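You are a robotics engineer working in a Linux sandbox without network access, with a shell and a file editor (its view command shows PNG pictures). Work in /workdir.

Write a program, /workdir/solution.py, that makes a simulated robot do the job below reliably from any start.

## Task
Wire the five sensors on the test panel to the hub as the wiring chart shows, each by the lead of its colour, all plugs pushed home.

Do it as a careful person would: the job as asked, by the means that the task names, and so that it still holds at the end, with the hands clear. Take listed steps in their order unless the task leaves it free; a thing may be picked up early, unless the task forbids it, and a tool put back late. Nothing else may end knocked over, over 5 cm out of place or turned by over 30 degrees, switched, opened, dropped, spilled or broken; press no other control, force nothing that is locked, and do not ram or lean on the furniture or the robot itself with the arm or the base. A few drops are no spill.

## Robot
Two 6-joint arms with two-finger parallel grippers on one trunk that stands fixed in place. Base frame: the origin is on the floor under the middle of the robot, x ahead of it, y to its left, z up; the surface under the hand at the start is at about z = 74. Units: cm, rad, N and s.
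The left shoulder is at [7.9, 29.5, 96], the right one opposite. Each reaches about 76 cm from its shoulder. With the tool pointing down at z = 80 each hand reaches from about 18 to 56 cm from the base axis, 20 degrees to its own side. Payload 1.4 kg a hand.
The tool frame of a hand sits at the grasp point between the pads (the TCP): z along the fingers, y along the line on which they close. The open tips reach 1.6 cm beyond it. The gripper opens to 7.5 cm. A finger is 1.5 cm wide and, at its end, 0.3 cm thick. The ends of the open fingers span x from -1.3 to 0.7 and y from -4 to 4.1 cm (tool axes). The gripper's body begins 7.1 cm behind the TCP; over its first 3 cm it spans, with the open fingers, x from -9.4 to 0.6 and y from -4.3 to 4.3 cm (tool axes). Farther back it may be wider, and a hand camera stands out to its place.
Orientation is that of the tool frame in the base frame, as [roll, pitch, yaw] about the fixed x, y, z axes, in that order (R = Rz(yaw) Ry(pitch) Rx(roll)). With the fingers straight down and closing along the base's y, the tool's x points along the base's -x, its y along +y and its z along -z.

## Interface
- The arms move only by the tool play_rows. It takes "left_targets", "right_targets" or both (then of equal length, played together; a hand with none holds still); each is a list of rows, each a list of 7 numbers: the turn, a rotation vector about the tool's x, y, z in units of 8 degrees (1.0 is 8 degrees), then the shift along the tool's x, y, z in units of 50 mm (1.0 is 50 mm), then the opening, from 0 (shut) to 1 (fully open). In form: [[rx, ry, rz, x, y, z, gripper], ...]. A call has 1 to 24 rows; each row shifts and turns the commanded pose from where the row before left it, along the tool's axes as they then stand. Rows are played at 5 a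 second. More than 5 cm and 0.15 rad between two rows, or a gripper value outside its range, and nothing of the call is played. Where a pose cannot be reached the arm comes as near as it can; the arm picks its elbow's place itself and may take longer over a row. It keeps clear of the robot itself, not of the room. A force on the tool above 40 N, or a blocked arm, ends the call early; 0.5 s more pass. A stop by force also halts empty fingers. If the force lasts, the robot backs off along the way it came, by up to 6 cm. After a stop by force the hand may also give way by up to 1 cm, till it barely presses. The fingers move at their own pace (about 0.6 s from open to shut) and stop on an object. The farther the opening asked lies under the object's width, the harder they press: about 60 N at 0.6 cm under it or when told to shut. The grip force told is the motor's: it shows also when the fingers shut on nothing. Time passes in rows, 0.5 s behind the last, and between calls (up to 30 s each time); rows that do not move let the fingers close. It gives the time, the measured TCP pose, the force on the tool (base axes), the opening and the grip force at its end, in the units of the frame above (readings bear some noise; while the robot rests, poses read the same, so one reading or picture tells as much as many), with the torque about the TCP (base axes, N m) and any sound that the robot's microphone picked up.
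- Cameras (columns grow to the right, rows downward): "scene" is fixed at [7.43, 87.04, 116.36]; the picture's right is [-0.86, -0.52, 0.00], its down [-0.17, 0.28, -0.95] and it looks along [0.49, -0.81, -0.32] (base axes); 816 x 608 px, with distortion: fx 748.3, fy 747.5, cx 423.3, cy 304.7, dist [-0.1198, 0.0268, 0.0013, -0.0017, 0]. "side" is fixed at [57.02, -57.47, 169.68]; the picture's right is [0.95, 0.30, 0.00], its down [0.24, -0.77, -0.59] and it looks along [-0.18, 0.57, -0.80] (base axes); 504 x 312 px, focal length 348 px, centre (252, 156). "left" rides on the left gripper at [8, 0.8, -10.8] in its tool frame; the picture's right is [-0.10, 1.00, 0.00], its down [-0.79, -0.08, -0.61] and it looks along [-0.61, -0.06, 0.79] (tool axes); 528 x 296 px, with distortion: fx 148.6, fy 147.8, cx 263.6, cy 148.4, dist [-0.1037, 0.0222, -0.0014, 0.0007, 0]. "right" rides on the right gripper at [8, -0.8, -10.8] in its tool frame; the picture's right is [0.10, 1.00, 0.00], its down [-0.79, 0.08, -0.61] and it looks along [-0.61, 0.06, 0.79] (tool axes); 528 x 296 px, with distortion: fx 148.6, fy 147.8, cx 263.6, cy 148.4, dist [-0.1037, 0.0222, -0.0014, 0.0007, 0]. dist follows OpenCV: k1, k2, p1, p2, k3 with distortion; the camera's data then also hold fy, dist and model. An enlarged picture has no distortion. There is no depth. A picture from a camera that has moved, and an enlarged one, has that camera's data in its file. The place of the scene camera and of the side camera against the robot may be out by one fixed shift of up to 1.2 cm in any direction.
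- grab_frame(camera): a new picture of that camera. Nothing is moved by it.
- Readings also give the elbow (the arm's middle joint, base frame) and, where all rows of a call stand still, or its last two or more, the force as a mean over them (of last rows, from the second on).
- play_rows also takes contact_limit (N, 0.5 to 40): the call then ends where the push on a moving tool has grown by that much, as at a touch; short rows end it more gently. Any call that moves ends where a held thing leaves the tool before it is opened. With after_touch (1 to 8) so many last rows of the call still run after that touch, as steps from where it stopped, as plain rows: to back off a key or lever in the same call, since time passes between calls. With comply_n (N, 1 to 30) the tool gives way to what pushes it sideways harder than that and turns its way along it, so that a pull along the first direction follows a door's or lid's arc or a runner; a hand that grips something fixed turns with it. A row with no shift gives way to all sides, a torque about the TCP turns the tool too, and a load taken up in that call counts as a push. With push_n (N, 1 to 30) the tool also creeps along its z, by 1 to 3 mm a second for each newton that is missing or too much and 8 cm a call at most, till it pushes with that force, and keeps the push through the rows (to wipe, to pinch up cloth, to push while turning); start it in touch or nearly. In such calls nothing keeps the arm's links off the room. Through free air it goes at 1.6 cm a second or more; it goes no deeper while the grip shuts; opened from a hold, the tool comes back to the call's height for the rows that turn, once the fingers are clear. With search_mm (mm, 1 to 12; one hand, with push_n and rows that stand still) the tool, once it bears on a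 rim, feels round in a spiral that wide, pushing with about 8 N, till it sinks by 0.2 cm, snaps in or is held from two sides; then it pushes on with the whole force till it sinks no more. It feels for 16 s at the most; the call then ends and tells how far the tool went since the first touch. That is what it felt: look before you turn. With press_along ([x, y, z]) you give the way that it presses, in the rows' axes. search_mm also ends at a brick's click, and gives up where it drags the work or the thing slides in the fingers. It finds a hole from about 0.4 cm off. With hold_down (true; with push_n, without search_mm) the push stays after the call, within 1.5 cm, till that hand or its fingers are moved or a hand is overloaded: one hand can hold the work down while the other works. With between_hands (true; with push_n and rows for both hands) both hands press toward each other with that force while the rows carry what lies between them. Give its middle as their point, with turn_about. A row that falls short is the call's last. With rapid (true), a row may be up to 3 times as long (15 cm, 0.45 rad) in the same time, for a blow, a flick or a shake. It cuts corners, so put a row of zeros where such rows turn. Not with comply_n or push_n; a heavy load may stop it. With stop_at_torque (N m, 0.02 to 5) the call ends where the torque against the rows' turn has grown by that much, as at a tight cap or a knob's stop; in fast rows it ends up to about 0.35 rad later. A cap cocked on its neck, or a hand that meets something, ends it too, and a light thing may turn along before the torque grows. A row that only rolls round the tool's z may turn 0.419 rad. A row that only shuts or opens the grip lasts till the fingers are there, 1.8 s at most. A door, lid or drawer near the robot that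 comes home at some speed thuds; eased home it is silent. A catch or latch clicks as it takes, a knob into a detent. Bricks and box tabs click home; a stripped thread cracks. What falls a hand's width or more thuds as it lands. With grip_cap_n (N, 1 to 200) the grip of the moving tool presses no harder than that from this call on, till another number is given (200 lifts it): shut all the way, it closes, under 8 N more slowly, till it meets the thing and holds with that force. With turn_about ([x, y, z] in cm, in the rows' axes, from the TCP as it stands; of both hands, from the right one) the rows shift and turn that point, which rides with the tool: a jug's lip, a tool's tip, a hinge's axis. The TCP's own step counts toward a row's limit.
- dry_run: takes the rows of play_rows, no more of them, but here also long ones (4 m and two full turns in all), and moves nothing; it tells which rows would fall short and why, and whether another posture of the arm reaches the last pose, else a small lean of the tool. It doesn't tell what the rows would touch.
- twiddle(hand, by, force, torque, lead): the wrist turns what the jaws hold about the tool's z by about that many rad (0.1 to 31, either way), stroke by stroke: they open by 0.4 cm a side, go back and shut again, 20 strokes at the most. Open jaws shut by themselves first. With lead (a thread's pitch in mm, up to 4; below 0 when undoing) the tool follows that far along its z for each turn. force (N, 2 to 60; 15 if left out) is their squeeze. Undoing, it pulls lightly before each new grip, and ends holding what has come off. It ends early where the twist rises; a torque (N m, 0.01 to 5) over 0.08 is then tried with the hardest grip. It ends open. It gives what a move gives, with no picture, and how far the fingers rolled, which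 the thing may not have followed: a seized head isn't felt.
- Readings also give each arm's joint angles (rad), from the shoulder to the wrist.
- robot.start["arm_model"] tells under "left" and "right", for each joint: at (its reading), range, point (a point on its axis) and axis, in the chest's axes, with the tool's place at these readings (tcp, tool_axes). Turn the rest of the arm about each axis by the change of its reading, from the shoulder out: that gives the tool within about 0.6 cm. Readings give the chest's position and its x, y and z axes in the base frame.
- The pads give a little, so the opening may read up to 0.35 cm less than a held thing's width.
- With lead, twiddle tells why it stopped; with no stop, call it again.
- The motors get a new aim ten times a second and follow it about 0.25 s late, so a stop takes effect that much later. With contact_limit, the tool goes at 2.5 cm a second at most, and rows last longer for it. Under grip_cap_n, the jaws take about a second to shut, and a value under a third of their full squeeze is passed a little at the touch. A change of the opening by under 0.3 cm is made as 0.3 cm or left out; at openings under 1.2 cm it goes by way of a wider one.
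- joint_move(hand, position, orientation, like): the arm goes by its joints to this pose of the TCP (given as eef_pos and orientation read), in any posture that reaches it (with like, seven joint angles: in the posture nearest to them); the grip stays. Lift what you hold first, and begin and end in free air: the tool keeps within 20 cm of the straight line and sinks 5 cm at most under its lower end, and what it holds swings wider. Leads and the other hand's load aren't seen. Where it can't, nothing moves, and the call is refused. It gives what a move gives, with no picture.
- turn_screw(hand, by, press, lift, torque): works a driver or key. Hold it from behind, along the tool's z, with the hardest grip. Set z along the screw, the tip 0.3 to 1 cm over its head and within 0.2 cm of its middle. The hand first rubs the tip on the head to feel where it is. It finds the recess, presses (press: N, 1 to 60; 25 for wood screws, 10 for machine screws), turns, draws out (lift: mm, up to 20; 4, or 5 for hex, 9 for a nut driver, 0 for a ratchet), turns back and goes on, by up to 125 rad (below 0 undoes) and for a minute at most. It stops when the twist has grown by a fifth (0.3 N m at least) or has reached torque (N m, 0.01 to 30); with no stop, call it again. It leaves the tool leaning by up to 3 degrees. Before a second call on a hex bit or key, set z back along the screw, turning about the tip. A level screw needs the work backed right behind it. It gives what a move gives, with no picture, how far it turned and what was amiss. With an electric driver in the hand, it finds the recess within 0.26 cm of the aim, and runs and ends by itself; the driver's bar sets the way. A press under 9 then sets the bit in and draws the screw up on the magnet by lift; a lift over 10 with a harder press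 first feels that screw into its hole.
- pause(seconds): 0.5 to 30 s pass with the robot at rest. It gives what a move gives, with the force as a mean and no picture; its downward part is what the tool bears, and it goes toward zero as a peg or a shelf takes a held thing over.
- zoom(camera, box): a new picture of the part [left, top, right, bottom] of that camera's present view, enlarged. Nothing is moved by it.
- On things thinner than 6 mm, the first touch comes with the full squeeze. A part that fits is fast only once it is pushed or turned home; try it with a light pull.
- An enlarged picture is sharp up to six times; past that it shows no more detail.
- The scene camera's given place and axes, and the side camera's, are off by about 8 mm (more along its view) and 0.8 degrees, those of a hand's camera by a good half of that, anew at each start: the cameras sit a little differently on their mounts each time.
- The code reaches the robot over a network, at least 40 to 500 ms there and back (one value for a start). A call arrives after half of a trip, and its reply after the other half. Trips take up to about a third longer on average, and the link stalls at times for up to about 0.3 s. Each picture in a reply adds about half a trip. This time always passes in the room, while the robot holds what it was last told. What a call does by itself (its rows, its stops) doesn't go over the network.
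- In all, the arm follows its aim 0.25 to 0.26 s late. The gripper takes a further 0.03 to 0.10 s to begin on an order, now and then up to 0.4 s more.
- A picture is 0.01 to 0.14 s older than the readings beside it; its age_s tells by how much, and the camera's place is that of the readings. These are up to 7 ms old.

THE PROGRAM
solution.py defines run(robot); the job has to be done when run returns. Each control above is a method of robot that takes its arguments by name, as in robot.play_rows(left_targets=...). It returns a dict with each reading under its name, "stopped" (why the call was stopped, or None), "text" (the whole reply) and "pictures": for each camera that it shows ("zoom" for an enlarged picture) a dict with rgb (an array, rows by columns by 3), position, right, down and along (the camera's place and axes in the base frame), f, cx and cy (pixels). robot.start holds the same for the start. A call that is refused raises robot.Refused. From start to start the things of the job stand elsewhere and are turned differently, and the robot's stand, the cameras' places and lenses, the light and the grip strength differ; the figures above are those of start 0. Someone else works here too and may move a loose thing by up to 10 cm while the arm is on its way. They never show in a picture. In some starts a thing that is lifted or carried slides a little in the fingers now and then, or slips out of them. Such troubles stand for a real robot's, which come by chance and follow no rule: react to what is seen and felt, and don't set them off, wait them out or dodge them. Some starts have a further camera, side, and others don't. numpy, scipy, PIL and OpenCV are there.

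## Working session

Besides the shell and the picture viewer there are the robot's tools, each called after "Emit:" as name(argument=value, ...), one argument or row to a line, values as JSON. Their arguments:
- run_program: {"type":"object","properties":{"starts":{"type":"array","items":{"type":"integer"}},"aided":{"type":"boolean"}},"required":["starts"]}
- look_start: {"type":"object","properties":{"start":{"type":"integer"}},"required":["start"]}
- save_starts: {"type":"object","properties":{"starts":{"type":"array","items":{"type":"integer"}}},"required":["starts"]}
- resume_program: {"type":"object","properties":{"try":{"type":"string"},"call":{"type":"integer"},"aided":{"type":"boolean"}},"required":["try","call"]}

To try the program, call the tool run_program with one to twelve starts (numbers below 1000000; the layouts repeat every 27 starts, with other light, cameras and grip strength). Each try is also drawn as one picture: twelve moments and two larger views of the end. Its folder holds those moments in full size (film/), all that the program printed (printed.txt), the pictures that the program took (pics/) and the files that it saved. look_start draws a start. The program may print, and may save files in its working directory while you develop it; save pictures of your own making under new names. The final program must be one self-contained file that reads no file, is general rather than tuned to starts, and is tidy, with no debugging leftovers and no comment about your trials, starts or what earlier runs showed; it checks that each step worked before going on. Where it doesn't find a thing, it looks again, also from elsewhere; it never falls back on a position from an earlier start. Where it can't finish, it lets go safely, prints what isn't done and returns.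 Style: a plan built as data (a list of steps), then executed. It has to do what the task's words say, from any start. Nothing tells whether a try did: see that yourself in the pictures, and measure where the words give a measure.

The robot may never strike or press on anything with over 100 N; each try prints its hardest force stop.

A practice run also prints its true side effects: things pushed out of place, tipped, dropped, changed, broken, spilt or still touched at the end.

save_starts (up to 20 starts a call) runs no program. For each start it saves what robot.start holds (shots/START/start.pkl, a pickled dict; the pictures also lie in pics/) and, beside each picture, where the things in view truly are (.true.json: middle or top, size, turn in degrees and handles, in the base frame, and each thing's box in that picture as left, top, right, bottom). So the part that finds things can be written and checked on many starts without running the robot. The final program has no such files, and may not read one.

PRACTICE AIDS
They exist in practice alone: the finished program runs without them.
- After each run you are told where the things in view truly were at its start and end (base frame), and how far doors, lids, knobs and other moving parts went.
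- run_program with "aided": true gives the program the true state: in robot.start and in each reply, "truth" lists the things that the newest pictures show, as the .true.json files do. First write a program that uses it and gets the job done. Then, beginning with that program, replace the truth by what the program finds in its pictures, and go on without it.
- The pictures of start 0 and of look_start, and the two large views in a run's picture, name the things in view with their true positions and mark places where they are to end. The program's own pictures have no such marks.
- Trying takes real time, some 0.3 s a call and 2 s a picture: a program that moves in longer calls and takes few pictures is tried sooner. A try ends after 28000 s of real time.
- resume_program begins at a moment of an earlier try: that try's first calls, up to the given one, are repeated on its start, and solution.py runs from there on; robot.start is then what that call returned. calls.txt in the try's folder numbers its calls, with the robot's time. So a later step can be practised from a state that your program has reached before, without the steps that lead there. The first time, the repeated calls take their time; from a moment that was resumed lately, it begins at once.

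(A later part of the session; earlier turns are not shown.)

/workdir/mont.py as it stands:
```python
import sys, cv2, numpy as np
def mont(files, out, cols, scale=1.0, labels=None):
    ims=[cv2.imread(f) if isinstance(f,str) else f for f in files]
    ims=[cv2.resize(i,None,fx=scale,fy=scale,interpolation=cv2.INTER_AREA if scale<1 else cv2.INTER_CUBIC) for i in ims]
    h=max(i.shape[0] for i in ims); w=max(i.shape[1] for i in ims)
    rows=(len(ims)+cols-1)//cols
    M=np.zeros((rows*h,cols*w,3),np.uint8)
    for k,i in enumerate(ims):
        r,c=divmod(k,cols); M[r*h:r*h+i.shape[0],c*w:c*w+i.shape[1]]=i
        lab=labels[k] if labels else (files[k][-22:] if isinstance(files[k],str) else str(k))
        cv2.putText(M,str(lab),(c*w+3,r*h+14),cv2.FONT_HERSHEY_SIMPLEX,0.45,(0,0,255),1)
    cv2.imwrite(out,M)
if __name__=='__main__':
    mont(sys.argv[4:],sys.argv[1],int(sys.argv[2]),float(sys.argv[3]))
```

```bash
cd /workdir; for s in 0 1; do echo "#### $s"; grep -v '^  \[' runs/013_start$s/out.txt | grep -E '==|RESULT|plug|TRANS|none|UNRE|MOVED|   in |pushed|held up' | cut -c1-170; done
```

```text
#### 0
== black P 0
plug [-11.01 -18.72  -3.25] -22.999999999999993
   held up [-0.08  0.18  0.01] yaw -0.03818336184597726 tilt 90 gap 1.37
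   in [-1.37 -0.08 -0.02]
   pushed True [-0.59 -0.05  0.03]
RESULT black P True [array([-5.51,  9.46, -3.21]), array([-0.29,  0.37,  0.19])]
== black 4 0
plug [ -7.6  -13.96  -3.25] 27.99999999999999
   held up [-0.01  0.46  0.05] yaw 0.8088819147259478 tilt 89 gap 1.39
   in [-0.88 -0.06 -0.07]
   pushed True [-0.04 -0.02 -0.03]
RESULT black 4 True [array([-0.32,  0.38,  0.11]), array([ -0.27, -18.82,   0.11])]
== yellow 2 0
plug [-9.69 -1.87 -3.25] -31.99999999999999
   held up [-0.    0.05 -0.07] yaw 0.36026860045958387 tilt 89 gap 1.37
   in [-1.18  0.08  0.  ]
   pushed True [-0.44  0.09  0.01]
RESULT yellow 2 True [array([-0.35,  0.4 ,  0.1 ]), array([-10.32, -11.12,  -3.2 ])]
== yellow A 0
plug [-12.16  -6.6   -3.25] -53.000000000000014
   held up [ 0.19 -0.02 -0.21] yaw 1.0961400015086582 tilt 89 gap 1.37
   in [-1.55  0.1  -0.06]
   pushed True [-0.79  0.02 -0.02]
RESULT yellow A True [array([ -0.24, -13.87,   0.18]), array([-0.25,  0.33,  0.18])]
== purple 3 0
plug [-10.97   8.65  -3.25] -36.0
   held up [-0.62  0.01 -0.02] yaw 180.45426555692922 tilt 88 gap 1.38
   in [-0.94  0.51 -0.44]
   pushed False [-2.01  1.6  -1.  ]
RESULT purple 3 False [array([-10.14,   9.92,  -3.08]), array([-3.53,  1.32,  0.42])]
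== purple 3 1
plug [-5.73  1.35 -3.25] -1.9999999999999774
MOVED [43.4   8.53 74.53] [43.4   8.52 77.3 ]
== purple 3 2
plug [-6.63  1.46 -3.25] -3.000000000000017
MOVED [42.5   8.65 74.53] [42.5   8.65 77.9 ]
== purple 3 3
plug [-6.63  1.46 -3.25] -3.000000000000017
MOVED [42.5   8.65 74.53] [42.5   8.65 77.9 ]
== purple D 0
plug [-6.63  1.46 -3.25] -3.000000000000017
MOVED [42.5   8.65 74.53] [42.5   8.65 77.9 ]
== purple D 1
plug [-6.63  1.46 -3.25] -3.000000000000017
MOVED [42.5   8.65 74.53] [42.5   8.63 77.6 ]
== purple D 2
plug [-6.63  1.45 -3.25] -1.9999999999999774
MOVED [42.5   8.63 74.53] [42.6   8.63 77.4 ]
== purple D 3
plug [-6.93  1.46 -3.25] -3.000000000000017
MOVED [42.2   8.65 74.53] [42.2   8.65 77.7 ]
== green 1 0
plug [15.9  26.84 -3.25] 33.00000000000001
   held up [ 0.18 -0.23 -5.26] yaw -0.1886274571591997 tilt 90 gap 0.0
== green 1 1
plug [15.9  26.84 -3.25] 33.00000000000001
   held up [ 0.12 -0.23 -5.41] yaw -0.34276529624062846 tilt 90 gap 0.0
== green 1 2
plug [15.9  26.84 -3.25] 33.00000000000001
   held up [ 0.18 -0.15 -5.29] yaw -0.06253756336329985 tilt 90 gap 0.0
== green 1 3
plug [15.9  26.84 -3.25] 33.00000000000001
   held up [ 0.23 -0.06 -5.61] yaw -0.40386213561836115 tilt 90 gap 0.0
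== green C 0
plug [15.9  26.84 -3.25] 33.00000000000001
   held up [ 0.1  -0.1  -5.37] yaw -0.1608109743047521 tilt 90 gap 0.0
== green C 1
plug [15.9  26.84 -3.25] 33.00000000000001
   held up [-0.01  0.04 -5.58] yaw -0.33088448291548644 tilt 90 gap 0.0
== green C 2
plug [15.9  26.84 -3.25] 33.00000000000001
   held up [ 0.21 -0.17 -5.29] yaw -0.011018092756849285 tilt 90 gap 0.0
== green C 3
plug [15.9  26.84 -3.25] 33.00000000000001
   held up [ 0.08 -0.2  -5.25] yaw -0.28226225956566253 tilt 90 gap 0.0
== orange 5 0
plug [ -3.01 -33.15  -3.25] -2.0000000000000027
   held up [0.   0.45 0.21] yaw 1.0752689111159959 tilt 89 gap 1.37
   in [-0.95 -0.07 -0.02]
   pushed True [-0.13 -0.06  0.  ]
RESULT orange 5 True [array([-0.22,  0.33,  0.21]), array([ -7.6 , -16.37,  -3.09])]
== orange B 0
plug [ -9.44 -23.26  -3.25] -53.000000000000014
   held up [-0.23 -0.09 -0.18] yaw 0.24982533645660965 tilt 89 gap 1.37
   in [-1.07  0.09 -0.03]
   pushed True [-0.24  0.02  0.04]
RESULT orange B True [array([ -0.19, -20.29,   0.22]), array([-0.18,  0.31,  0.22])]
#### 1
== black P 0
plug [ -9.44 -15.24  -3.25] 29.000000000000004
   held up [ 0.12 -0.13  0.16] yaw -1.2514307122304942 tilt 89 gap 1.39
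   in [-0.82 -0.14 -0.1 ]
   pushed True [ 0.03 -0.03  0.01]
RESULT black P True [array([-9.58, 13.22, -3.06]), array([ 0.29, -0.11,  0.24])]
== black 4 0
plug [-11.39 -10.52  -3.25] 54.999999999999986
   held up [ 0.08 -0.25  0.17] yaw -0.07219048575672105 tilt 90 gap 1.39
   in [-0.73 -0.09 -0.08]
   pushed True [ 0.06  0.14 -0.04]
RESULT black 4 True [array([ 0.33, -0.12,  0.25]), array([  0.27, -19.32,   0.25])]
== yellow 2 0
plug [-2.46 -0.21 -3.25] -6.9999999999999964
   held up [-0.16  0.01  0.28] yaw -1.2217483969272491 tilt 89 gap 1.39
   in [-0.46 -0.03 -0.11]
   pushed True [ 0.48 -0.   -0.03]
RESULT yellow 2 True [array([ 0.33, -0.15,  0.26]), array([-0.89, -9.64, -2.94])]
== yellow A 0
plug [-3.06 -5.62 -3.25] -13.999999999999995
   held up [ 0.06 -0.05 -5.52] yaw -0.0181085640164369 tilt 90 gap 0.0
== yellow A 1
plug [-3.06 -5.62 -3.25] -13.999999999999995
   held up [ 0.39 -0.18 -5.25] yaw 0.01775767132291506 tilt 90 gap 0.0
== yellow A 2
plug [-3.06 -5.62 -3.25] -13.999999999999995
   held up [ 0.4  -0.32 -5.14] yaw 0.20058695928197956 tilt 90 gap 0.0
== yellow A 3
plug [-3.06 -5.62 -3.25] -13.999999999999995
   held up [ 0.45 -0.21 -5.3 ] yaw 0.1873992401433089 tilt 90 gap 0.0
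== purple 3 0
plug [-4.98  5.25 -3.25] -25.0
   held up [ 0.13 -0.72 -5.6 ] yaw -0.9499499391763244 tilt 90 gap 0.0
== purple 3 1
plug [-4.98  5.25 -3.25] -25.0
   held up [ 0.25  0.16 -4.31] yaw 0.02894318967870646 tilt 90 gap 0.18
== purple 3 2
plug [-4.98  5.25 -3.25] -25.0
   held up [-0.03 -0.28  0.14] yaw -0.4948288212827272 tilt 87 gap 1.39
   in [-3.2   0.42 -1.55]
   pushed False [-4.44  1.57 -1.8 ]
RESULT purple 3 False [array([-1.13,  9.33, -2.93]), array([-3.58,  1.34, -2.93])]
== purple 3 3
plug [-5.77  1.51 -3.25] -9.999999999999988
   held up [ 0.49  1.27 -5.01] yaw 0.517481294374516 tilt 90 gap 0.0
== purple D 0
plug [-5.77  1.51 -3.25] -9.999999999999988
   held up [ 0.08 -0.13  0.33] yaw -0.116237166460337 tilt 90 gap 1.39
   in [-0.52 -0.04 -0.08]
   pushed True [ 0.37 -0.02 -0.02]
RESULT purple D True [array([-3.82, 22.17, -2.79]), array([ 0.35, -0.15,  0.41])]
== green 1 0
plug [-4.5  23.6  -3.25] -8.00000000000001
   held up [-0.06 -0.22  0.52] yaw -1.0229277650194533 tilt 89 gap 1.39
   in [-0.34  0.08 -0.09]
   pushed True [ 0.5  -0.15 -0.08]
RESULT green 1 True [array([-5.15, 14.95, -2.89]), array([ 0.54, -0.19,  0.41])]
== green C 0
plug [-7.08 21.91 -3.25] 45.999999999999986
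   held up [-0.03 -0.55  0.11] yaw -1.1317244121013346 tilt 89 gap 1.39
   in [-0.55 -0.02 -0.04]
   pushed True [ 0.35 -0.02 -0.02]
RESULT green C True [array([ 0.42, -0.18,  0.42]), array([ 0.55, 20.42,  0.42])]
== orange 5 0
plug [  2.1  -30.98  -3.25] -0.9999999999999887
   held up [ 0.11 -0.17  0.55] yaw -0.84328914818669 tilt 89 gap 1.39
   in [-0.62 -0.06 -0.08]
   pushed True [ 0.27  0.01 -0.04]
RESULT orange 5 True [array([ 0.45, -0.18,  0.42]), array([ -7.86, -16.83,  -2.78])]
== orange B 0
plug [ -9.68 -23.69  -3.25] -54.999999999999986
   held up [-0.12  0.22  0.32] yaw -0.9659393615015759 tilt 89 gap 1.39
   in [-0.41 -0.06 -0.02]
   pushed True [0.41 0.05 0.01]
RESULT orange B True [array([  0.46, -20.78,   0.44]), array([ 0.59, -0.18,  0.44])]
```

View /workdir/runs/013_start1/film.png

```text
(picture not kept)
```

```bash
cd /workdir; for s in 3 16; do echo "#### $s"; grep -v '^  \[' runs/013_start$s/out.txt | grep -E '==|RESULT|plug|TRANS|none|UNRE|MOVED|   in |pushed|held up|tip z' | cut -c1-130 | tr '\n' '|' | sed 's/|==/\n==/g; s/  */ /g; s/\(\.[0-9][0-9]\)[0-9]*/\1/g'; done; echo; awk '/== green 1 0/,/== green 1 1/' runs/013_start0/out.txt | cut -c1-200; awk '/== purple 3 0/,/== purple 3 1/' runs/013_start0/out.txt | cut -c1-200
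```

```text
#### 3
== black P 0|plug [ -3.75 -22.17 -3.25] 20.99|tip z [ 50.38 -14.41 74.04] 74.00| held up [-0.14 -0.29 0.08] yaw -2.35 tilt 89 gap 1.39| in [-0.91 -0.02 -0.02]| pushed True [-0.05 -0. 0.03]|RESULT black P True [array([-3.34, 6.82, -3.24]), array([ 0.03, -0.2 , 0.06])]
== black 4 0|plug [ -5.51 -16.4 -3.25] 13.99|tip z [48.03 -8.83 74.1 ] 73.93| held up [ 0.2 -0.23 -0.04] yaw -1.10 tilt 90 gap 1.36| in [-0.95 0. -0.1 ]| pushed True [-0.1 0.03 -0.04]|RESULT black 4 True [array([ 0.14, -0.2 , 0.11]), array([ 0.09, -19.4 , 0.11])]
== yellow 2 0|plug [-11.23 1.62 -3.25] 6.99|tip z [42.53 9.15 74.1 ] 73.88| held up [-0.13 -0.33 0.01] yaw -0.82 tilt 90 gap 1.39| in [-0.57 0.1 -0.03]| pushed True [ 0.26 -0.01 0.04]|RESULT yellow 2 True [array([ 0.23, -0.22, 0.14]), array([-6.51, -8.89, -3.16])]
== yellow A 0|plug [-8.56 -4.59 -3.25] -33.00|tip z [45.5 2.87 74.43] 73.85| held up [-0.2 -0.09 -0.11] yaw 0.36 tilt 86 gap 1.39| in [-0.43 0.16 -0.34]| pushed False [-1.94 0.2 -1.11]|RESULT yellow A False [array([ 0.3 , -14.46, 0.19]), array([-3.04, -5.13, -2.91])]
== yellow A 1|plug [-5.02 12.27 -3.25] 42.00|tip z [48.62 20.09 73.97] 73.80| held up [-0.35 -0.42 0.28] yaw 3.06 tilt 85 gap 1.47| in [-0.5 0.02 0.04]| pushed False [-0.01 0.03 -0. ]|RESULT yellow A False [array([ 0.31, -14.48, 0.19]), array([ 0.01, -0.38, 0.19])]
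== yellow A 2|none
== yellow A 3|none
== purple 3 0|plug [-4.25 3.78 -3.25] -15.00|tip z [49.27 11.49 74.01] 73.81| held up [-0.24 -0.4 0.09] yaw -0.92 tilt 84 gap 1.36| in [-3.1 0.9 -1.69]| pushed False [-4.38 2.23 -1.96]|RESULT purple 3 False [array([-1.51, 8.45, -2.99]), array([-3.87, 1.07, -2.99])]
== purple 3 1|plug [-6.04 1.26 -3.25] -11.99|tip z [48.19 8.97 75.51] 73.68| held up [ 0.31 -0.07 -5.63] yaw 0.17 tilt 90 gap 0.0
== purple 3 2|plug [-6.04 1.26 -3.25] -11.99|tip z [47.87 8.95 75.84] 73.68| held up [ 0.4 0.74 -5.32] yaw 1.32 tilt 90 gap 0.0
== purple 3 3|plug [-6.04 1.26 -3.25] -11.99|tip z [47.74 9.16 75.9 ] 73.68| held up [ 0.26 -0.86 -5.2 ] yaw -0.51 tilt 90 gap 0.21
== purple D 0|plug [-6.04 1.26 -3.25] -11.99|tip z [47.9 9.36 75.92] 73.68| held up [ 0.05 0.22 -5.63] yaw 0.09 tilt 90 gap 0.0
== purple D 1|plug [-6.04 1.26 -3.25] -11.99|tip z [47.52 9.12 73.91] 73.68| held up [-0.18 -0.25 0.2 ] yaw -2.04 tilt 89 gap 1.39| in [-0.38 0.02 0.01]| pushed True [0.53 0.11 0.05]|RESULT purple D True [array([-5.32, 24.59, -3.01]), array([ 0.22, -0.24, 0.29])]
== green 1 0|plug [-2.18 27.6 -3.25] 4.00|tip z [50.94 35.41 73.86] 73.71| held up [ 0.08 -0.25 0.4 ] yaw -0.87 tilt 89 gap 1.39| in [-0.42 0.12 -0.1 ]| pushed True [ 0.43 -0.15 0. ]|RESULT green 1 True [array([-6.67, 17.09, -3.02]), array([ 0.4 , -0.26, 0.28])]
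== green C 0|plug [-8.5 23.96 -3.25] 54.99|tip z [44.81 31.57 73.9 ] 73.71| held up [-0.03 -0.47 0.28] yaw -0.29 tilt 90 gap 1.39| in [-0.54 0.09 -0.14]| pushed True [ 0.28 -0.11 -0.08]|RESULT green C True [array([ 0.25, -0.24, 0.27]), array([ 0.39, 20.36, 0.27])]
== orange 5 0|plug [ 0.9 -30.98 -3.25] 36.0|tip z [ 54.56 -23.2 73.79] 73.72| held up [-0.01 -0.39 0.41] yaw -1.25 tilt 89 gap 1.36| in [-0.76 0.05 -0. ]| pushed True [0.1 0.08 0.04]|RESULT orange 5 True [array([ 0.31, -0.22, 0.27]), array([ -5.97, -12.48, -2.93])]
== orange B 0|plug [ -7.99 -19.55 -3.25] -36.0|tip z [ 46.36 -12.5 74.54] 73.72| held up [-0.68 0.02 -0.22] yaw -1.94 tilt 84 gap 1.36| in [-0.16 0.13 -0.1 ]| pushed False [-1.53 -0.13 -0.83]|RESULT orange B False [array([ 0.34, -20.87, 0.26]), array([-4.13, -2.54, -2.84])]
== orange B 1|plug [-6.13 9.9 -3.25] 38.99|tip z [47.11 17.61 75.71] 73.74| held up [-0.01 -0.23 -5.83] yaw -1.07 tilt 89 gap 0.0
== orange B 2|plug [-6.14 9.91 -3.25] 38.0|tip z [47.31 17.61 75.96] 73.74| held up [ 0.07 -0.13 -5.7 ] yaw -0.23 tilt 89 gap 0.0
== orange B 3|plug [-6.14 9.91 -3.25] 38.0|tip z [47.48 17.58 76.03] 73.74| held up [ 0.11 -0.17 -5.67] yaw 0.07 tilt 89 gap 0.0|#### 16
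== black P 0|plug [-11.73 -17.49 -3.25] 6.00|tip z [ 42.74 -29.76 74.12] 74.01| held up [-0.05 -0.22 0.01] yaw -2.02 tilt 90 gap 1.37| in [-1.5 0. 0.05]| pushed True [-0.71 -0.04 0.11]|RESULT black P True [array([-9.3 , 11.68, -3.22]), array([-0.7 , -0.29, 0.08])]
== black 4 0|plug [-11.21 -11.98 -3.25] 48.00|tip z [ 43.36 -24.32 74.1 ] 73.91| held up [-0.16 0.23 -0.04] yaw -1.14 tilt 89 gap 1.37| in [-1.15 -0.08 0.06]| pushed True [-0.32 -0.1 0.07]|RESULT black 4 True [array([-0.55, -0.32, 0.12]), array([ -0.7 , -19.52, 0.12])]
== yellow 2 0|plug [-8.51 0.38 -3.25] -2.99|tip z [ 45.96 -11.73 74.12] 73.88| held up [-0.21 -0.35 -0.01] yaw -1.10 tilt 89 gap 1.37| in [-1.03 -0.11 0.02]| pushed True [-0.18 -0.06 0.01]|RESULT yellow 2 True [array([-0.48, -0.33, 0.17]), array([-6.14, -9.29, -3.13])]
== yellow A 0|plug [-8.23 -5.04 -3.25] -29.00|tip z [ 46.55 -17.13 75.7 ] 73.82| held up [ 0.14 0.29 -6. ] yaw 0.04 tilt 90 gap 0.0
== yellow A 1|plug [-8.13 -5.04 -3.25] -29.00|tip z [ 46.63 -17.07 75.48] 73.82| held up [-0.04 0.35 -5.45] yaw -1.82 tilt 90 gap 0.37
== yellow A 2|plug [-7.91 -4.62 -3.25] -31.00|tip z [ 47.2 -16.56 74.12] 73.82| held up [-0.45 -0.42 -0.2 ] yaw -1.30 tilt 89 gap 1.41| in [-0.76 0.56 -0.34]| pushed False [-0.74 0.54 -0.29]|RESULT yellow A False [array([ -0.43, -14.44, 0.3 ]), array([-2.32, 1.87, -2.7 ])]
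== yellow A 3|plug [-4.16 19.16 -3.25] 53.00|MOVED [50.06 6.98 74.45] [50.08 7.06 75. ]
== purple 3 0|plug [-7.15 12.35 -3.25] -29.99|tip z [47.14 0.38 74. ] 73.70| held up [-0.23 -0.41 0.11] yaw -0.14 tilt 91 gap 1.37| in [-0.71 -0.06 0.01]| pushed True [0.13 0.06 0.01]|RESULT purple 3 True [array([-2.54, 17.28, -3.01]), array([-0.46, -0.34, 0.29])]
== purple D 0|plug [-4.61 16.81 -3.25] 31.99|tip z [49.66 4.74 74.01] 73.70| held up [-0.27 -0.18 0.15] yaw -1.11 tilt 89 gap 1.37| in [-1.03 0.02 -0.02]| pushed True [-0.2 -0. 0.02]|RESULT purple D True [array([-0.52, -0.31, 0.34]), array([-0.41, 17.69, 0.34])]
== green 1 0|plug [-8.36 24.35 -3.25] -8.00|tip z [45.85 12.14 73.86] 73.65| held up [-0.25 -0.37 0.23] yaw -0.83 tilt 89 gap 1.37| in [-0.84 0.05 0.06]| pushed True [0.03 0.01 0.08]|RESULT green 1 True [array([-7.18, 15.67, -2.93]), array([-0.31, -0.39, 0.37])]
== green C 0|plug [-9.06 22.58 -3.25] 49.99|tip z [44.96 10.33 74.03] 73.63| held up [ 0.05 -0.26 0.04] yaw -0.18 tilt 89 gap 1.37| in [-1.16 -0.11 -0.03]| pushed True [-0.39 -0.03 0.04]|RESULT green C True [array([-0.48, -0.38, 0.38]), array([-0.3 , 20.22, 0.38])]
== orange 5 0|plug [ 7.06 -33.06 -3.25] -6.00|tip z [ 61.65 -45.1 73.72] 73.62| held up [-0.11 -0.56 0.38] yaw -0.98 tilt 89 gap 1.37| in [-1.24 -0.05 -0.03]| pushed True [-0.45 -0.06 0.06]|RESULT orange 5 True [array([-0.42, -0.38, 0.5 ]), array([ -8.66, -18.51, -2.8 ])]
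== orange B 0|plug [-10.43 -25.35 -3.25] -58.00|tip z [ 43.97 -37.5 73.87] 73.59| held up [-0.07 -0.7 0.34] yaw -0.93 tilt 89 gap 1.44| in [-0.79 -0.1 0.01]| pushed True [-0.05 0.13 -0.02]|RESULT orange B True [array([ -0.42, -20.97, 0.39]), array([-0.25, -0.37, 0.39])]|
== green 1 0
  [232 t=243.2 play_rows r n=16 ] [28.03, -41.69, 96.41] F=[-0.5, -0.2, -0.1] gap=3.18  ['stops so far: 3']
  [233 t=245.2 play_rows l n=7 ] [41.02, 33.19, 92.22] F=[-1.3, -0.5, 0.0] gap=3.17  ['stops so far: 3']
plug [15.9  26.84 -3.25] 33.00000000000001
  [236 t=247.5 play_rows l n=8 ] [63.92, 33.95, 82.93] F=[1.3, -0.6, 1.2] gap=3.17  ['stops so far: 3']
  [238 t=248.8 play_rows l n=3 ] [64.35, 33.84, 79.74] F=[-3.3, 1.1, 6.0] gap=3.17  ['stops so far: 3']
  [240 t=250.2 play_rows l n=14 {'contact_limit': 5}] [64.14, 33.72, 79.69] F=[-1.6, 0.9, 1.2] gap=3.17 stopped in row 4 (left hand): the force on the tool changed by as much as was asked; the command
tip z [64.88 33.63 77.97] 73.77930157284874
  [242 t=252.0 play_rows l n=3 ] [64.35, 33.78, 79.88] F=[-1.28, 0.05, 0.17] gap=0.0  ['stops so far: 3']
  [244 t=253.1 play_rows l n=2 ] [64.02, 34.1, 81.09] F=[2.7, 0.0, -1.2] gap=0.0  ['stops so far: 3']
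   held up [ 0.18 -0.23 -5.26] yaw -0.1886274571591997 tilt 90 gap 0.0
  [246 t=254.3 play_rows l n=2 ] [64.2, 34.05, 81.36] F=[1.43, 0.03, 0.09] gap=3.2  ['stops so far: 3']
== green 1 1
== purple 3 0
  [142 t=141.1 play_rows l n=7 ] [41.15, 16.2, 92.17] F=[-1.1, 1.4, -0.3] gap=2.38  ['stops so far: 2']
plug [-10.97   8.65  -3.25] -36.0
  [145 t=143.4 play_rows l n=8 ] [37.91, 16.33, 81.98] F=[1.3, -0.8, -1.4] gap=3.17  ['stops so far: 2']
  [147 t=144.7 play_rows l n=3 ] [37.97, 16.39, 78.22] F=[-1.0, 0.0, 0.8] gap=3.17  ['stops so far: 2']
  [149 t=147.4 play_rows l n=11 {'contact_limit': 5}] [38.23, 16.44, 75.39] F=[-0.3, 0.5, -0.2] gap=3.17 stopped in row 10 (left hand): the force on the tool changed by as much as was asked; the comma
tip z [38.6  15.81 74.17] 73.82126164467576
  [151 t=148.8 play_rows l n=3 ] [38.33, 16.45, 75.39] F=[0.1, 0.28, 0.69] gap=1.38  ['stops so far: 2']
  [153 t=150.3 play_rows l n=4 ] [37.89, 16.33, 81.43] F=[2.5, -2.2, -3.2] gap=1.38  ['stops so far: 2']
   held up [-0.62  0.01 -0.02] yaw 180.45426555692922 tilt 88 gap 1.38
  [155 t=152.6 play_rows l n=8 ] [41.82, 8.55, 78.68] F=[-0.7, 0.6, 0.5] gap=1.38  ['stops so far: 2']
   held app [-0.37  0.43 -0.09] yaw 180.22331892359563 tilt 87 gap 1.38
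   sight True err [-4.4   1.07 -0.08]
  [157 t=153.7 play_rows l n=2 ] [42.96, 8.14, 78.22] F=[-1.5, 1.2, 1.2] gap=1.38  ['stops so far: 2']
   held app [-0.46  0.32 -0.04] yaw 180.6748615017017 tilt 88 gap 1.38
   sight True err [-3.3   0.63 -0.5 ]
  [159 t=154.8 play_rows l n=2 ] [43.85, 7.99, 78.18] F=[-2.6, 1.8, 1.2] gap=1.38  ['stops so far: 2']
   held app [-0.51  0.37  0.  ] yaw 180.7765006716673 tilt 87 gap 1.38
   sight True err [-2.43  0.49 -0.62]
   held mouth [-0.5   0.34  0.06] yaw 180.78676260196312 tilt 87 gap 1.38
  [162 t=157.0 play_rows l n=7 ] [45.35, 8.03, 78.4] F=[-4.0, 2.9, 1.0] gap=1.38  ['stops so far: 2']
   held in [-0.5   0.3   0.07] yaw 180.19062223557123 tilt 87 gap 1.38
   in [-0.94  0.51 -0.44]
  [164 t=159.8 play_rows l n=21 ] [44.33, 9.06, 78.04] F=[-2.0, 1.6, -0.1] gap=1.37 stopped in row 11 (left hand): the arm was blocked; the commanded pose is now the measured one ['stops so far: 3', '
   pushed False [-2.01  1.6  -1.  ]
   held home [-0.25  0.06  0.21] yaw 180.28161122635072 tilt 84 gap 1.37
  [166 t=161.1 play_rows l n=2 ] [45.52, 8.68, 78.57] F=[-1.14, 0.31, 0.41] gap=2.38  ['stops so far: 3']
  [167 t=162.4 play_rows l n=4 ] [45.5, 8.54, 84.39] F=[0.3, 0.9, -1.5] gap=2.38  ['stops so far: 3']
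RESULT purple 3 False [array([-10.14,   9.92,  -3.08]), array([-3.53,  1.32,  0.42])]
== purple 3 1
```

```bash
cd /workdir; ls runs/013_start0/p*.png | xargs -n1 basename | sed -n '55,75p' | tr '\n' ' '; echo; ls runs/013_start1/p*.png | xargs -n1 basename | sed -n '28,50p' | tr '\n' ' '
```

```text
p055_near_purple.png p056_down_purple.png p057_shut_purple.png p058_up_purple.png p059_app_purple.png p060_app_purple.png p061_app_purple.png p062_mouth_purple.png p063_in_purple.png p064_home_purple.png p065_left_purple.png p066_survey_purple.png p067_pre_purple.png p068_near_purple.png p069_survey_purple.png p070_pre_purple.png p071_near_purple.png p072_survey_purple.png p073_pre_purple.png p074_near_purple.png p075_survey_purple.png 
p028_pre_yellow.png p029_near_yellow.png p030_down_yellow.png p031_shut_yellow.png p032_up_yellow.png p033_app_yellow.png p034_app_yellow.png p035_app_yellow.png p036_mouth_yellow.png p037_in_yellow.png p038_home_yellow.png p039_left_yellow.png p040_survey_yellow.png p041_pre_yellow.png p042_near_yellow.png p043_down_yellow.png p044_shut_yellow.png p045_up_yellow.png p046_survey_yellow.png p047_pre_yellow.png p048_near_yellow.png p049_down_yellow.png p050_shut_yellow.png 
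```

```bash
cd /workdir; A=runs/013_start0; B=runs/013_start1; python3 mont.py tmp/a.png 3 1.0 $A/p053*.png $A/p054*.png $A/p058*.png $A/p061*.png $A/p063*.png $A/p066*.png $B/p040*.png $B/p041*.png $B/p043*.png runs/013_start3/p*end.png runs/013_start16/p*end.png; grep -E "stopped" runs/013_start*/out.txt | grep -v "changed by as much" | cut -c1-230
```

```text
runs/013_start0/out.txt:  [55 t=58.2 play_rows r n=21 ] [45.82, -15.54, 78.85] F=[2.3, 1.1, -4.3] gap=1.37 stopped in row 12 (right hand): the arm was blocked; the commanded pose is now the measured one ['heard: snap', 'stops so f
runs/013_start0/out.txt:  [137 t=136.4 play_rows l n=21 ] [45.5, 25.67, 78.62] F=[1.1, -0.2, -2.7] gap=1.37 stopped in row 10 (left hand): the arm was blocked; the commanded pose is now the measured one ['heard: snap', 'stops so f
runs/013_start0/out.txt:  [164 t=159.8 play_rows l n=21 ] [44.33, 9.06, 78.04] F=[-2.0, 1.6, -0.1] gap=1.37 stopped in row 11 (left hand): the arm was blocked; the commanded pose is now the measured one ['stops so far: 3', 'stoppe
runs/013_start0/out.txt:  [396 t=384.5 play_rows l n=21 ] [46.02, 20.72, 78.56] F=[3.1, -1.3, -2.4] gap=1.37 stopped in row 12 (left hand): the arm was blocked; the commanded pose is now the measured one ['heard: snap', 'stops so 
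runs/013_start1/out.txt:  [55 t=60.9 play_rows r n=21 ] [46.4, -25.37, 78.88] F=[3.2, 1.4, -3.7] gap=1.39 stopped in row 12 (right hand): the arm was blocked; the commanded pose is now the measured one ['heard: snap', 'stops so fa
runs/013_start1/out.txt:  [227 t=238.3 play_rows l n=21 ] [41.89, -1.32, 78.03] F=[-6.6, 1.6, 0.8] gap=1.39 stopped in row 9 (left hand): the arm was blocked; the commanded pose is now the measured one ['stops so far: 2', 'stopped
runs/013_start16/out.txt:  [55 t=66.7 play_rows r n=21 ] [50.77, -35.34, 78.52] F=[0.6, 0.8, -2.4] gap=1.37 stopped in row 11 (right hand): the arm was blocked; the commanded pose is now the measured one ['heard: snap', 'stops so 
runs/013_start16/out.txt:  [82 t=94.5 play_rows r n=21 ] [51.08, -16.5, 78.55] F=[1.0, 0.8, -3.1] gap=1.37 stopped in row 11 (right hand): the arm was blocked; the commanded pose is now the measured one ['heard: snap', 'stops so f
runs/013_start16/out.txt:  [230 t=272.5 play_rows r n=21 ] [51.19, -30.55, 78.41] F=[1.9, 0.4, -3.4] gap=1.37 stopped in row 11 (right hand): the arm was blocked; the commanded pose is now the measured one ['heard: snap', 'stops s
runs/013_start16/out.txt:  [286 t=338.1 play_rows r n=21 ] [51.01, -25.57, 78.48] F=[1.4, 0.5, -3.7] gap=1.37 stopped in row 11 (right hand): the arm was blocked; the commanded pose is now the measured one ['heard: snap', 'stops s
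runs/013_start16/out.txt:  [313 t=367.0 play_rows r n=21 ] [50.97, -20.21, 78.52] F=[2.3, 0.5, -4.1] gap=1.37 stopped in row 11 (right hand): the arm was blocked; the commanded pose is now the measured one ['heard: snap', 'stops s
runs/013_start3/out.txt:  [137 t=150.8 play_rows l n=21 ] [49.36, 25.7, 78.18] F=[-1.2, 0.0, -1.1] gap=1.39 stopped in row 12 (left hand): the arm was blocked; the commanded pose is now the measured one ['stops so far: 1', 'stoppe
runs/013_start3/out.txt:  [164 t=176.8 play_rows l n=21 ] [51.2, 25.52, 79.05] F=[2.6, -0.8, -4.0] gap=1.45 stopped in row 11 (left hand): the arm was blocked; the commanded pose is now the measured one ['stops so far: 2', 'stoppe
runs/013_start3/out.txt:  [199 t=206.7 play_rows l n=21 ] [47.17, 9.11, 77.79] F=[-4.8, 1.5, -0.1] gap=1.36 stopped in row 7 (left hand): the arm was blocked; the commanded pose is now the measured one ['stops so far: 3', 'stopped
runs/013_start3/out.txt:  [396 t=424.7 play_rows l n=21 ] [49.76, 20.52, 78.45] F=[-1.5, -2.3, 0.3] gap=1.36 stopped in row 12 (left hand): the arm was blocked; the commanded pose is now the measured one ['stops so far: 4', 'stopp
```

View /workdir/tmp/a.png

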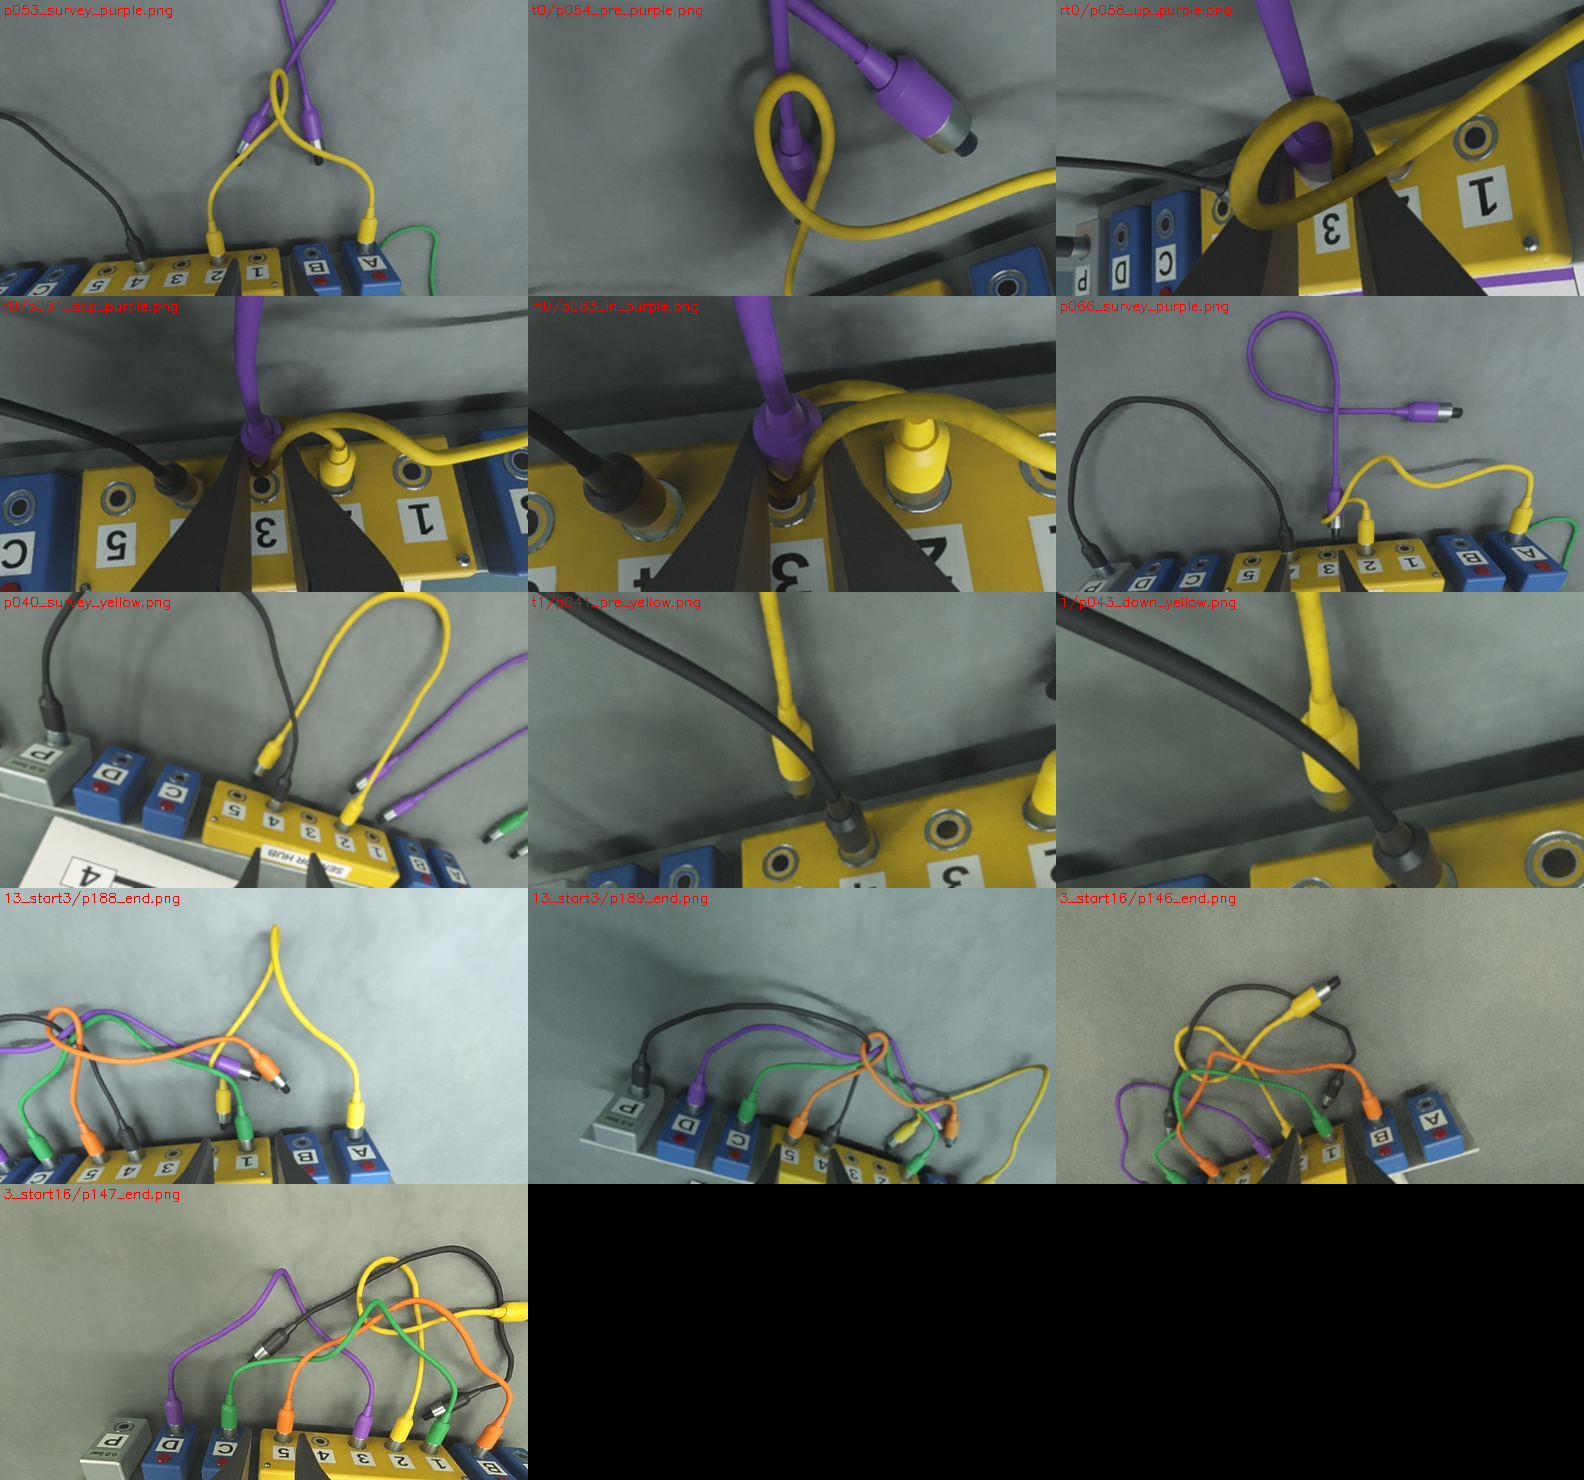

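```bash
cd /workdir; python3 - <<'E'
import glob,pickle,cv2,numpy as np
from mont import mont
ims=[];labs=[]
for s in (1,3,16):
  for tag in ('near','up','mouth','home'):
    for c in ('black','yellow','purple','green','orange'):
        f=sorted(glob.glob(f'runs/013_start{s}/p*_{tag}_{c}.png'))
        if s!=1 and tag in('near','home'): continue
        im=cv2.imread(f[0]); ims.append(np.clip(im[28:268,144:384].astype(float)*1.5,0,255).astype(np.uint8)); labs.append(f'{s} {tag}')
mont(ims,'tmp/a.png',10,0.8,labs)
E
for s in 0 1 3 16; do grep -E "held (up|mouth)" runs/013_start$s/out.txt | awk '{printf "%s", $0; if ($2=="mouth") printf "\n"; else printf " -> "}' | sed 's/\(\.[0-9][0-9]\)[0-9]*/\1/g; s/  */ /g; s/held up \[[^]]*\] yaw [^ ]* tilt [0-9]* gap 0[^>]*> *//g' | cut -c1-140; done | head -24
```

```text
 held up [-0.08 0.18 0.01] yaw -0.03 tilt 90 gap 1.37 -> held mouth [0.27 0.42 0.04] yaw 0.07 tilt 90 gap 1.37
 held up [-0.01 0.46 0.05] yaw 0.80 tilt 89 gap 1.39 -> held mouth [-0.2 0.43 0.1 ] yaw 0.11 tilt 90 gap 1.39
 held up [-0. 0.05 -0.07] yaw 0.36 tilt 89 gap 1.37 -> held mouth [0.18 0.42 0.03] yaw -0.41 tilt 90 gap 1.37
 held up [ 0.19 -0.02 -0.21] yaw 1.09 tilt 89 gap 1.37 -> held mouth [0.52 0.24 0.18] yaw -0.42 tilt 90 gap 1.37
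 held up [-0.62 0.01 -0.02] yaw 180.45 tilt 88 gap 1.38 -> held mouth [-0.5 0.34 0.06] yaw 180.78 tilt 87 gap 1.38
 held up [0. 0.45 0.21] yaw 1.07 tilt 89 gap 1.37 -> held mouth [-0.05 0.32 0.18] yaw 0.11 tilt 90 gap 1.37
 held up [-0.23 -0.09 -0.18] yaw 0.24 tilt 89 gap 1.37 -> held mouth [0.04 0.32 0.11] yaw 0.00 tilt 90 gap 1.37
 held up [ 0.12 -0.13 0.16] yaw -1.25 tilt 89 gap 1.39 -> held mouth [ 0.25 -0. 0.31] yaw -1.08 tilt 90 gap 1.39
 held up [ 0.08 -0.25 0.17] yaw -0.07 tilt 90 gap 1.39 -> held mouth [ 0.18 -0.06 0.29] yaw 0.29 tilt 90 gap 1.39
 held up [-0.16 0.01 0.28] yaw -1.22 tilt 89 gap 1.39 -> held mouth [-0.06 -0.08 0.29] yaw -1.30 tilt 90 gap 1.39
 held up [-0.03 -0.28 0.14] yaw -0.49 tilt 87 gap 1.39 -> held mouth [ 0.09 -0.21 0.38] yaw -0.52 tilt 87 gap 1.39
 held up [ 0.08 -0.13 0.33] yaw -0.11 tilt 90 gap 1.39 -> held mouth [ 0.03 -0.16 0.38] yaw -0.13 tilt 90 gap 1.39
 held up [-0.06 -0.22 0.52] yaw -1.02 tilt 89 gap 1.39 -> held mouth [-0.11 -0.26 0.39] yaw -0.39 tilt 90 gap 1.39
 held up [-0.03 -0.55 0.11] yaw -1.13 tilt 89 gap 1.39 -> held mouth [ 0.07 -0.15 0.32] yaw -0.46 tilt 91 gap 1.39
 held up [ 0.11 -0.17 0.55] yaw -0.84 tilt 89 gap 1.39 -> held mouth [ 0.15 -0.2 0.47] yaw -1.39 tilt 91 gap 1.39
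 held up [-0.12 0.22 0.32] yaw -0.96 tilt 89 gap 1.39 -> held mouth [ 0.15 -0.17 0.44] yaw -0.45 tilt 90 gap 1.39
 held up [-0.14 -0.29 0.08] yaw -2.35 tilt 89 gap 1.39 -> held mouth [ 0.17 -0.22 -0.02] yaw -1.28 tilt 90 gap 1.36
 held up [ 0.2 -0.23 -0.04] yaw -1.10 tilt 90 gap 1.36 -> held mouth [ 0.26 -0.27 0.13] yaw -1.15 tilt 90 gap 1.36
 held up [-0.13 -0.33 0.01] yaw -0.82 tilt 90 gap 1.39 -> held mouth [-0.05 -0.27 0.21] yaw -1.15 tilt 90 gap 1.36
 held up [-0.2 -0.09 -0.11] yaw 0.36 tilt 86 gap 1.39 -> held mouth [-0.25 -0.27 -0.19] yaw 0.77 tilt 88 gap 1.39
 held up [-0.35 -0.42 0.28] yaw 3.06 tilt 85 gap 1.47 -> held mouth [ 0.03 -0.26 0.39] yaw 1.85 tilt 86 gap 1.47
 held up [-0.24 -0.4 0.09] yaw -0.92 tilt 84 gap 1.36 -> held mouth [-0.22 -0.19 0.4 ] yaw -0.48 tilt 85 gap 1.39
 held up [-0.18 -0.25 0.2 ] yaw -2.04 tilt 89 gap 1.39 -> held mouth [-0.27 -0.19 0.27] yaw -2.35 tilt 89 gap 1.36
 held up [ 0.08 -0.25 0.4 ] yaw -0.87 tilt 89 gap 1.39 -> held mouth [-0.03 -0.19 0.34] yaw -0.71 tilt 90 gap 1.36
```

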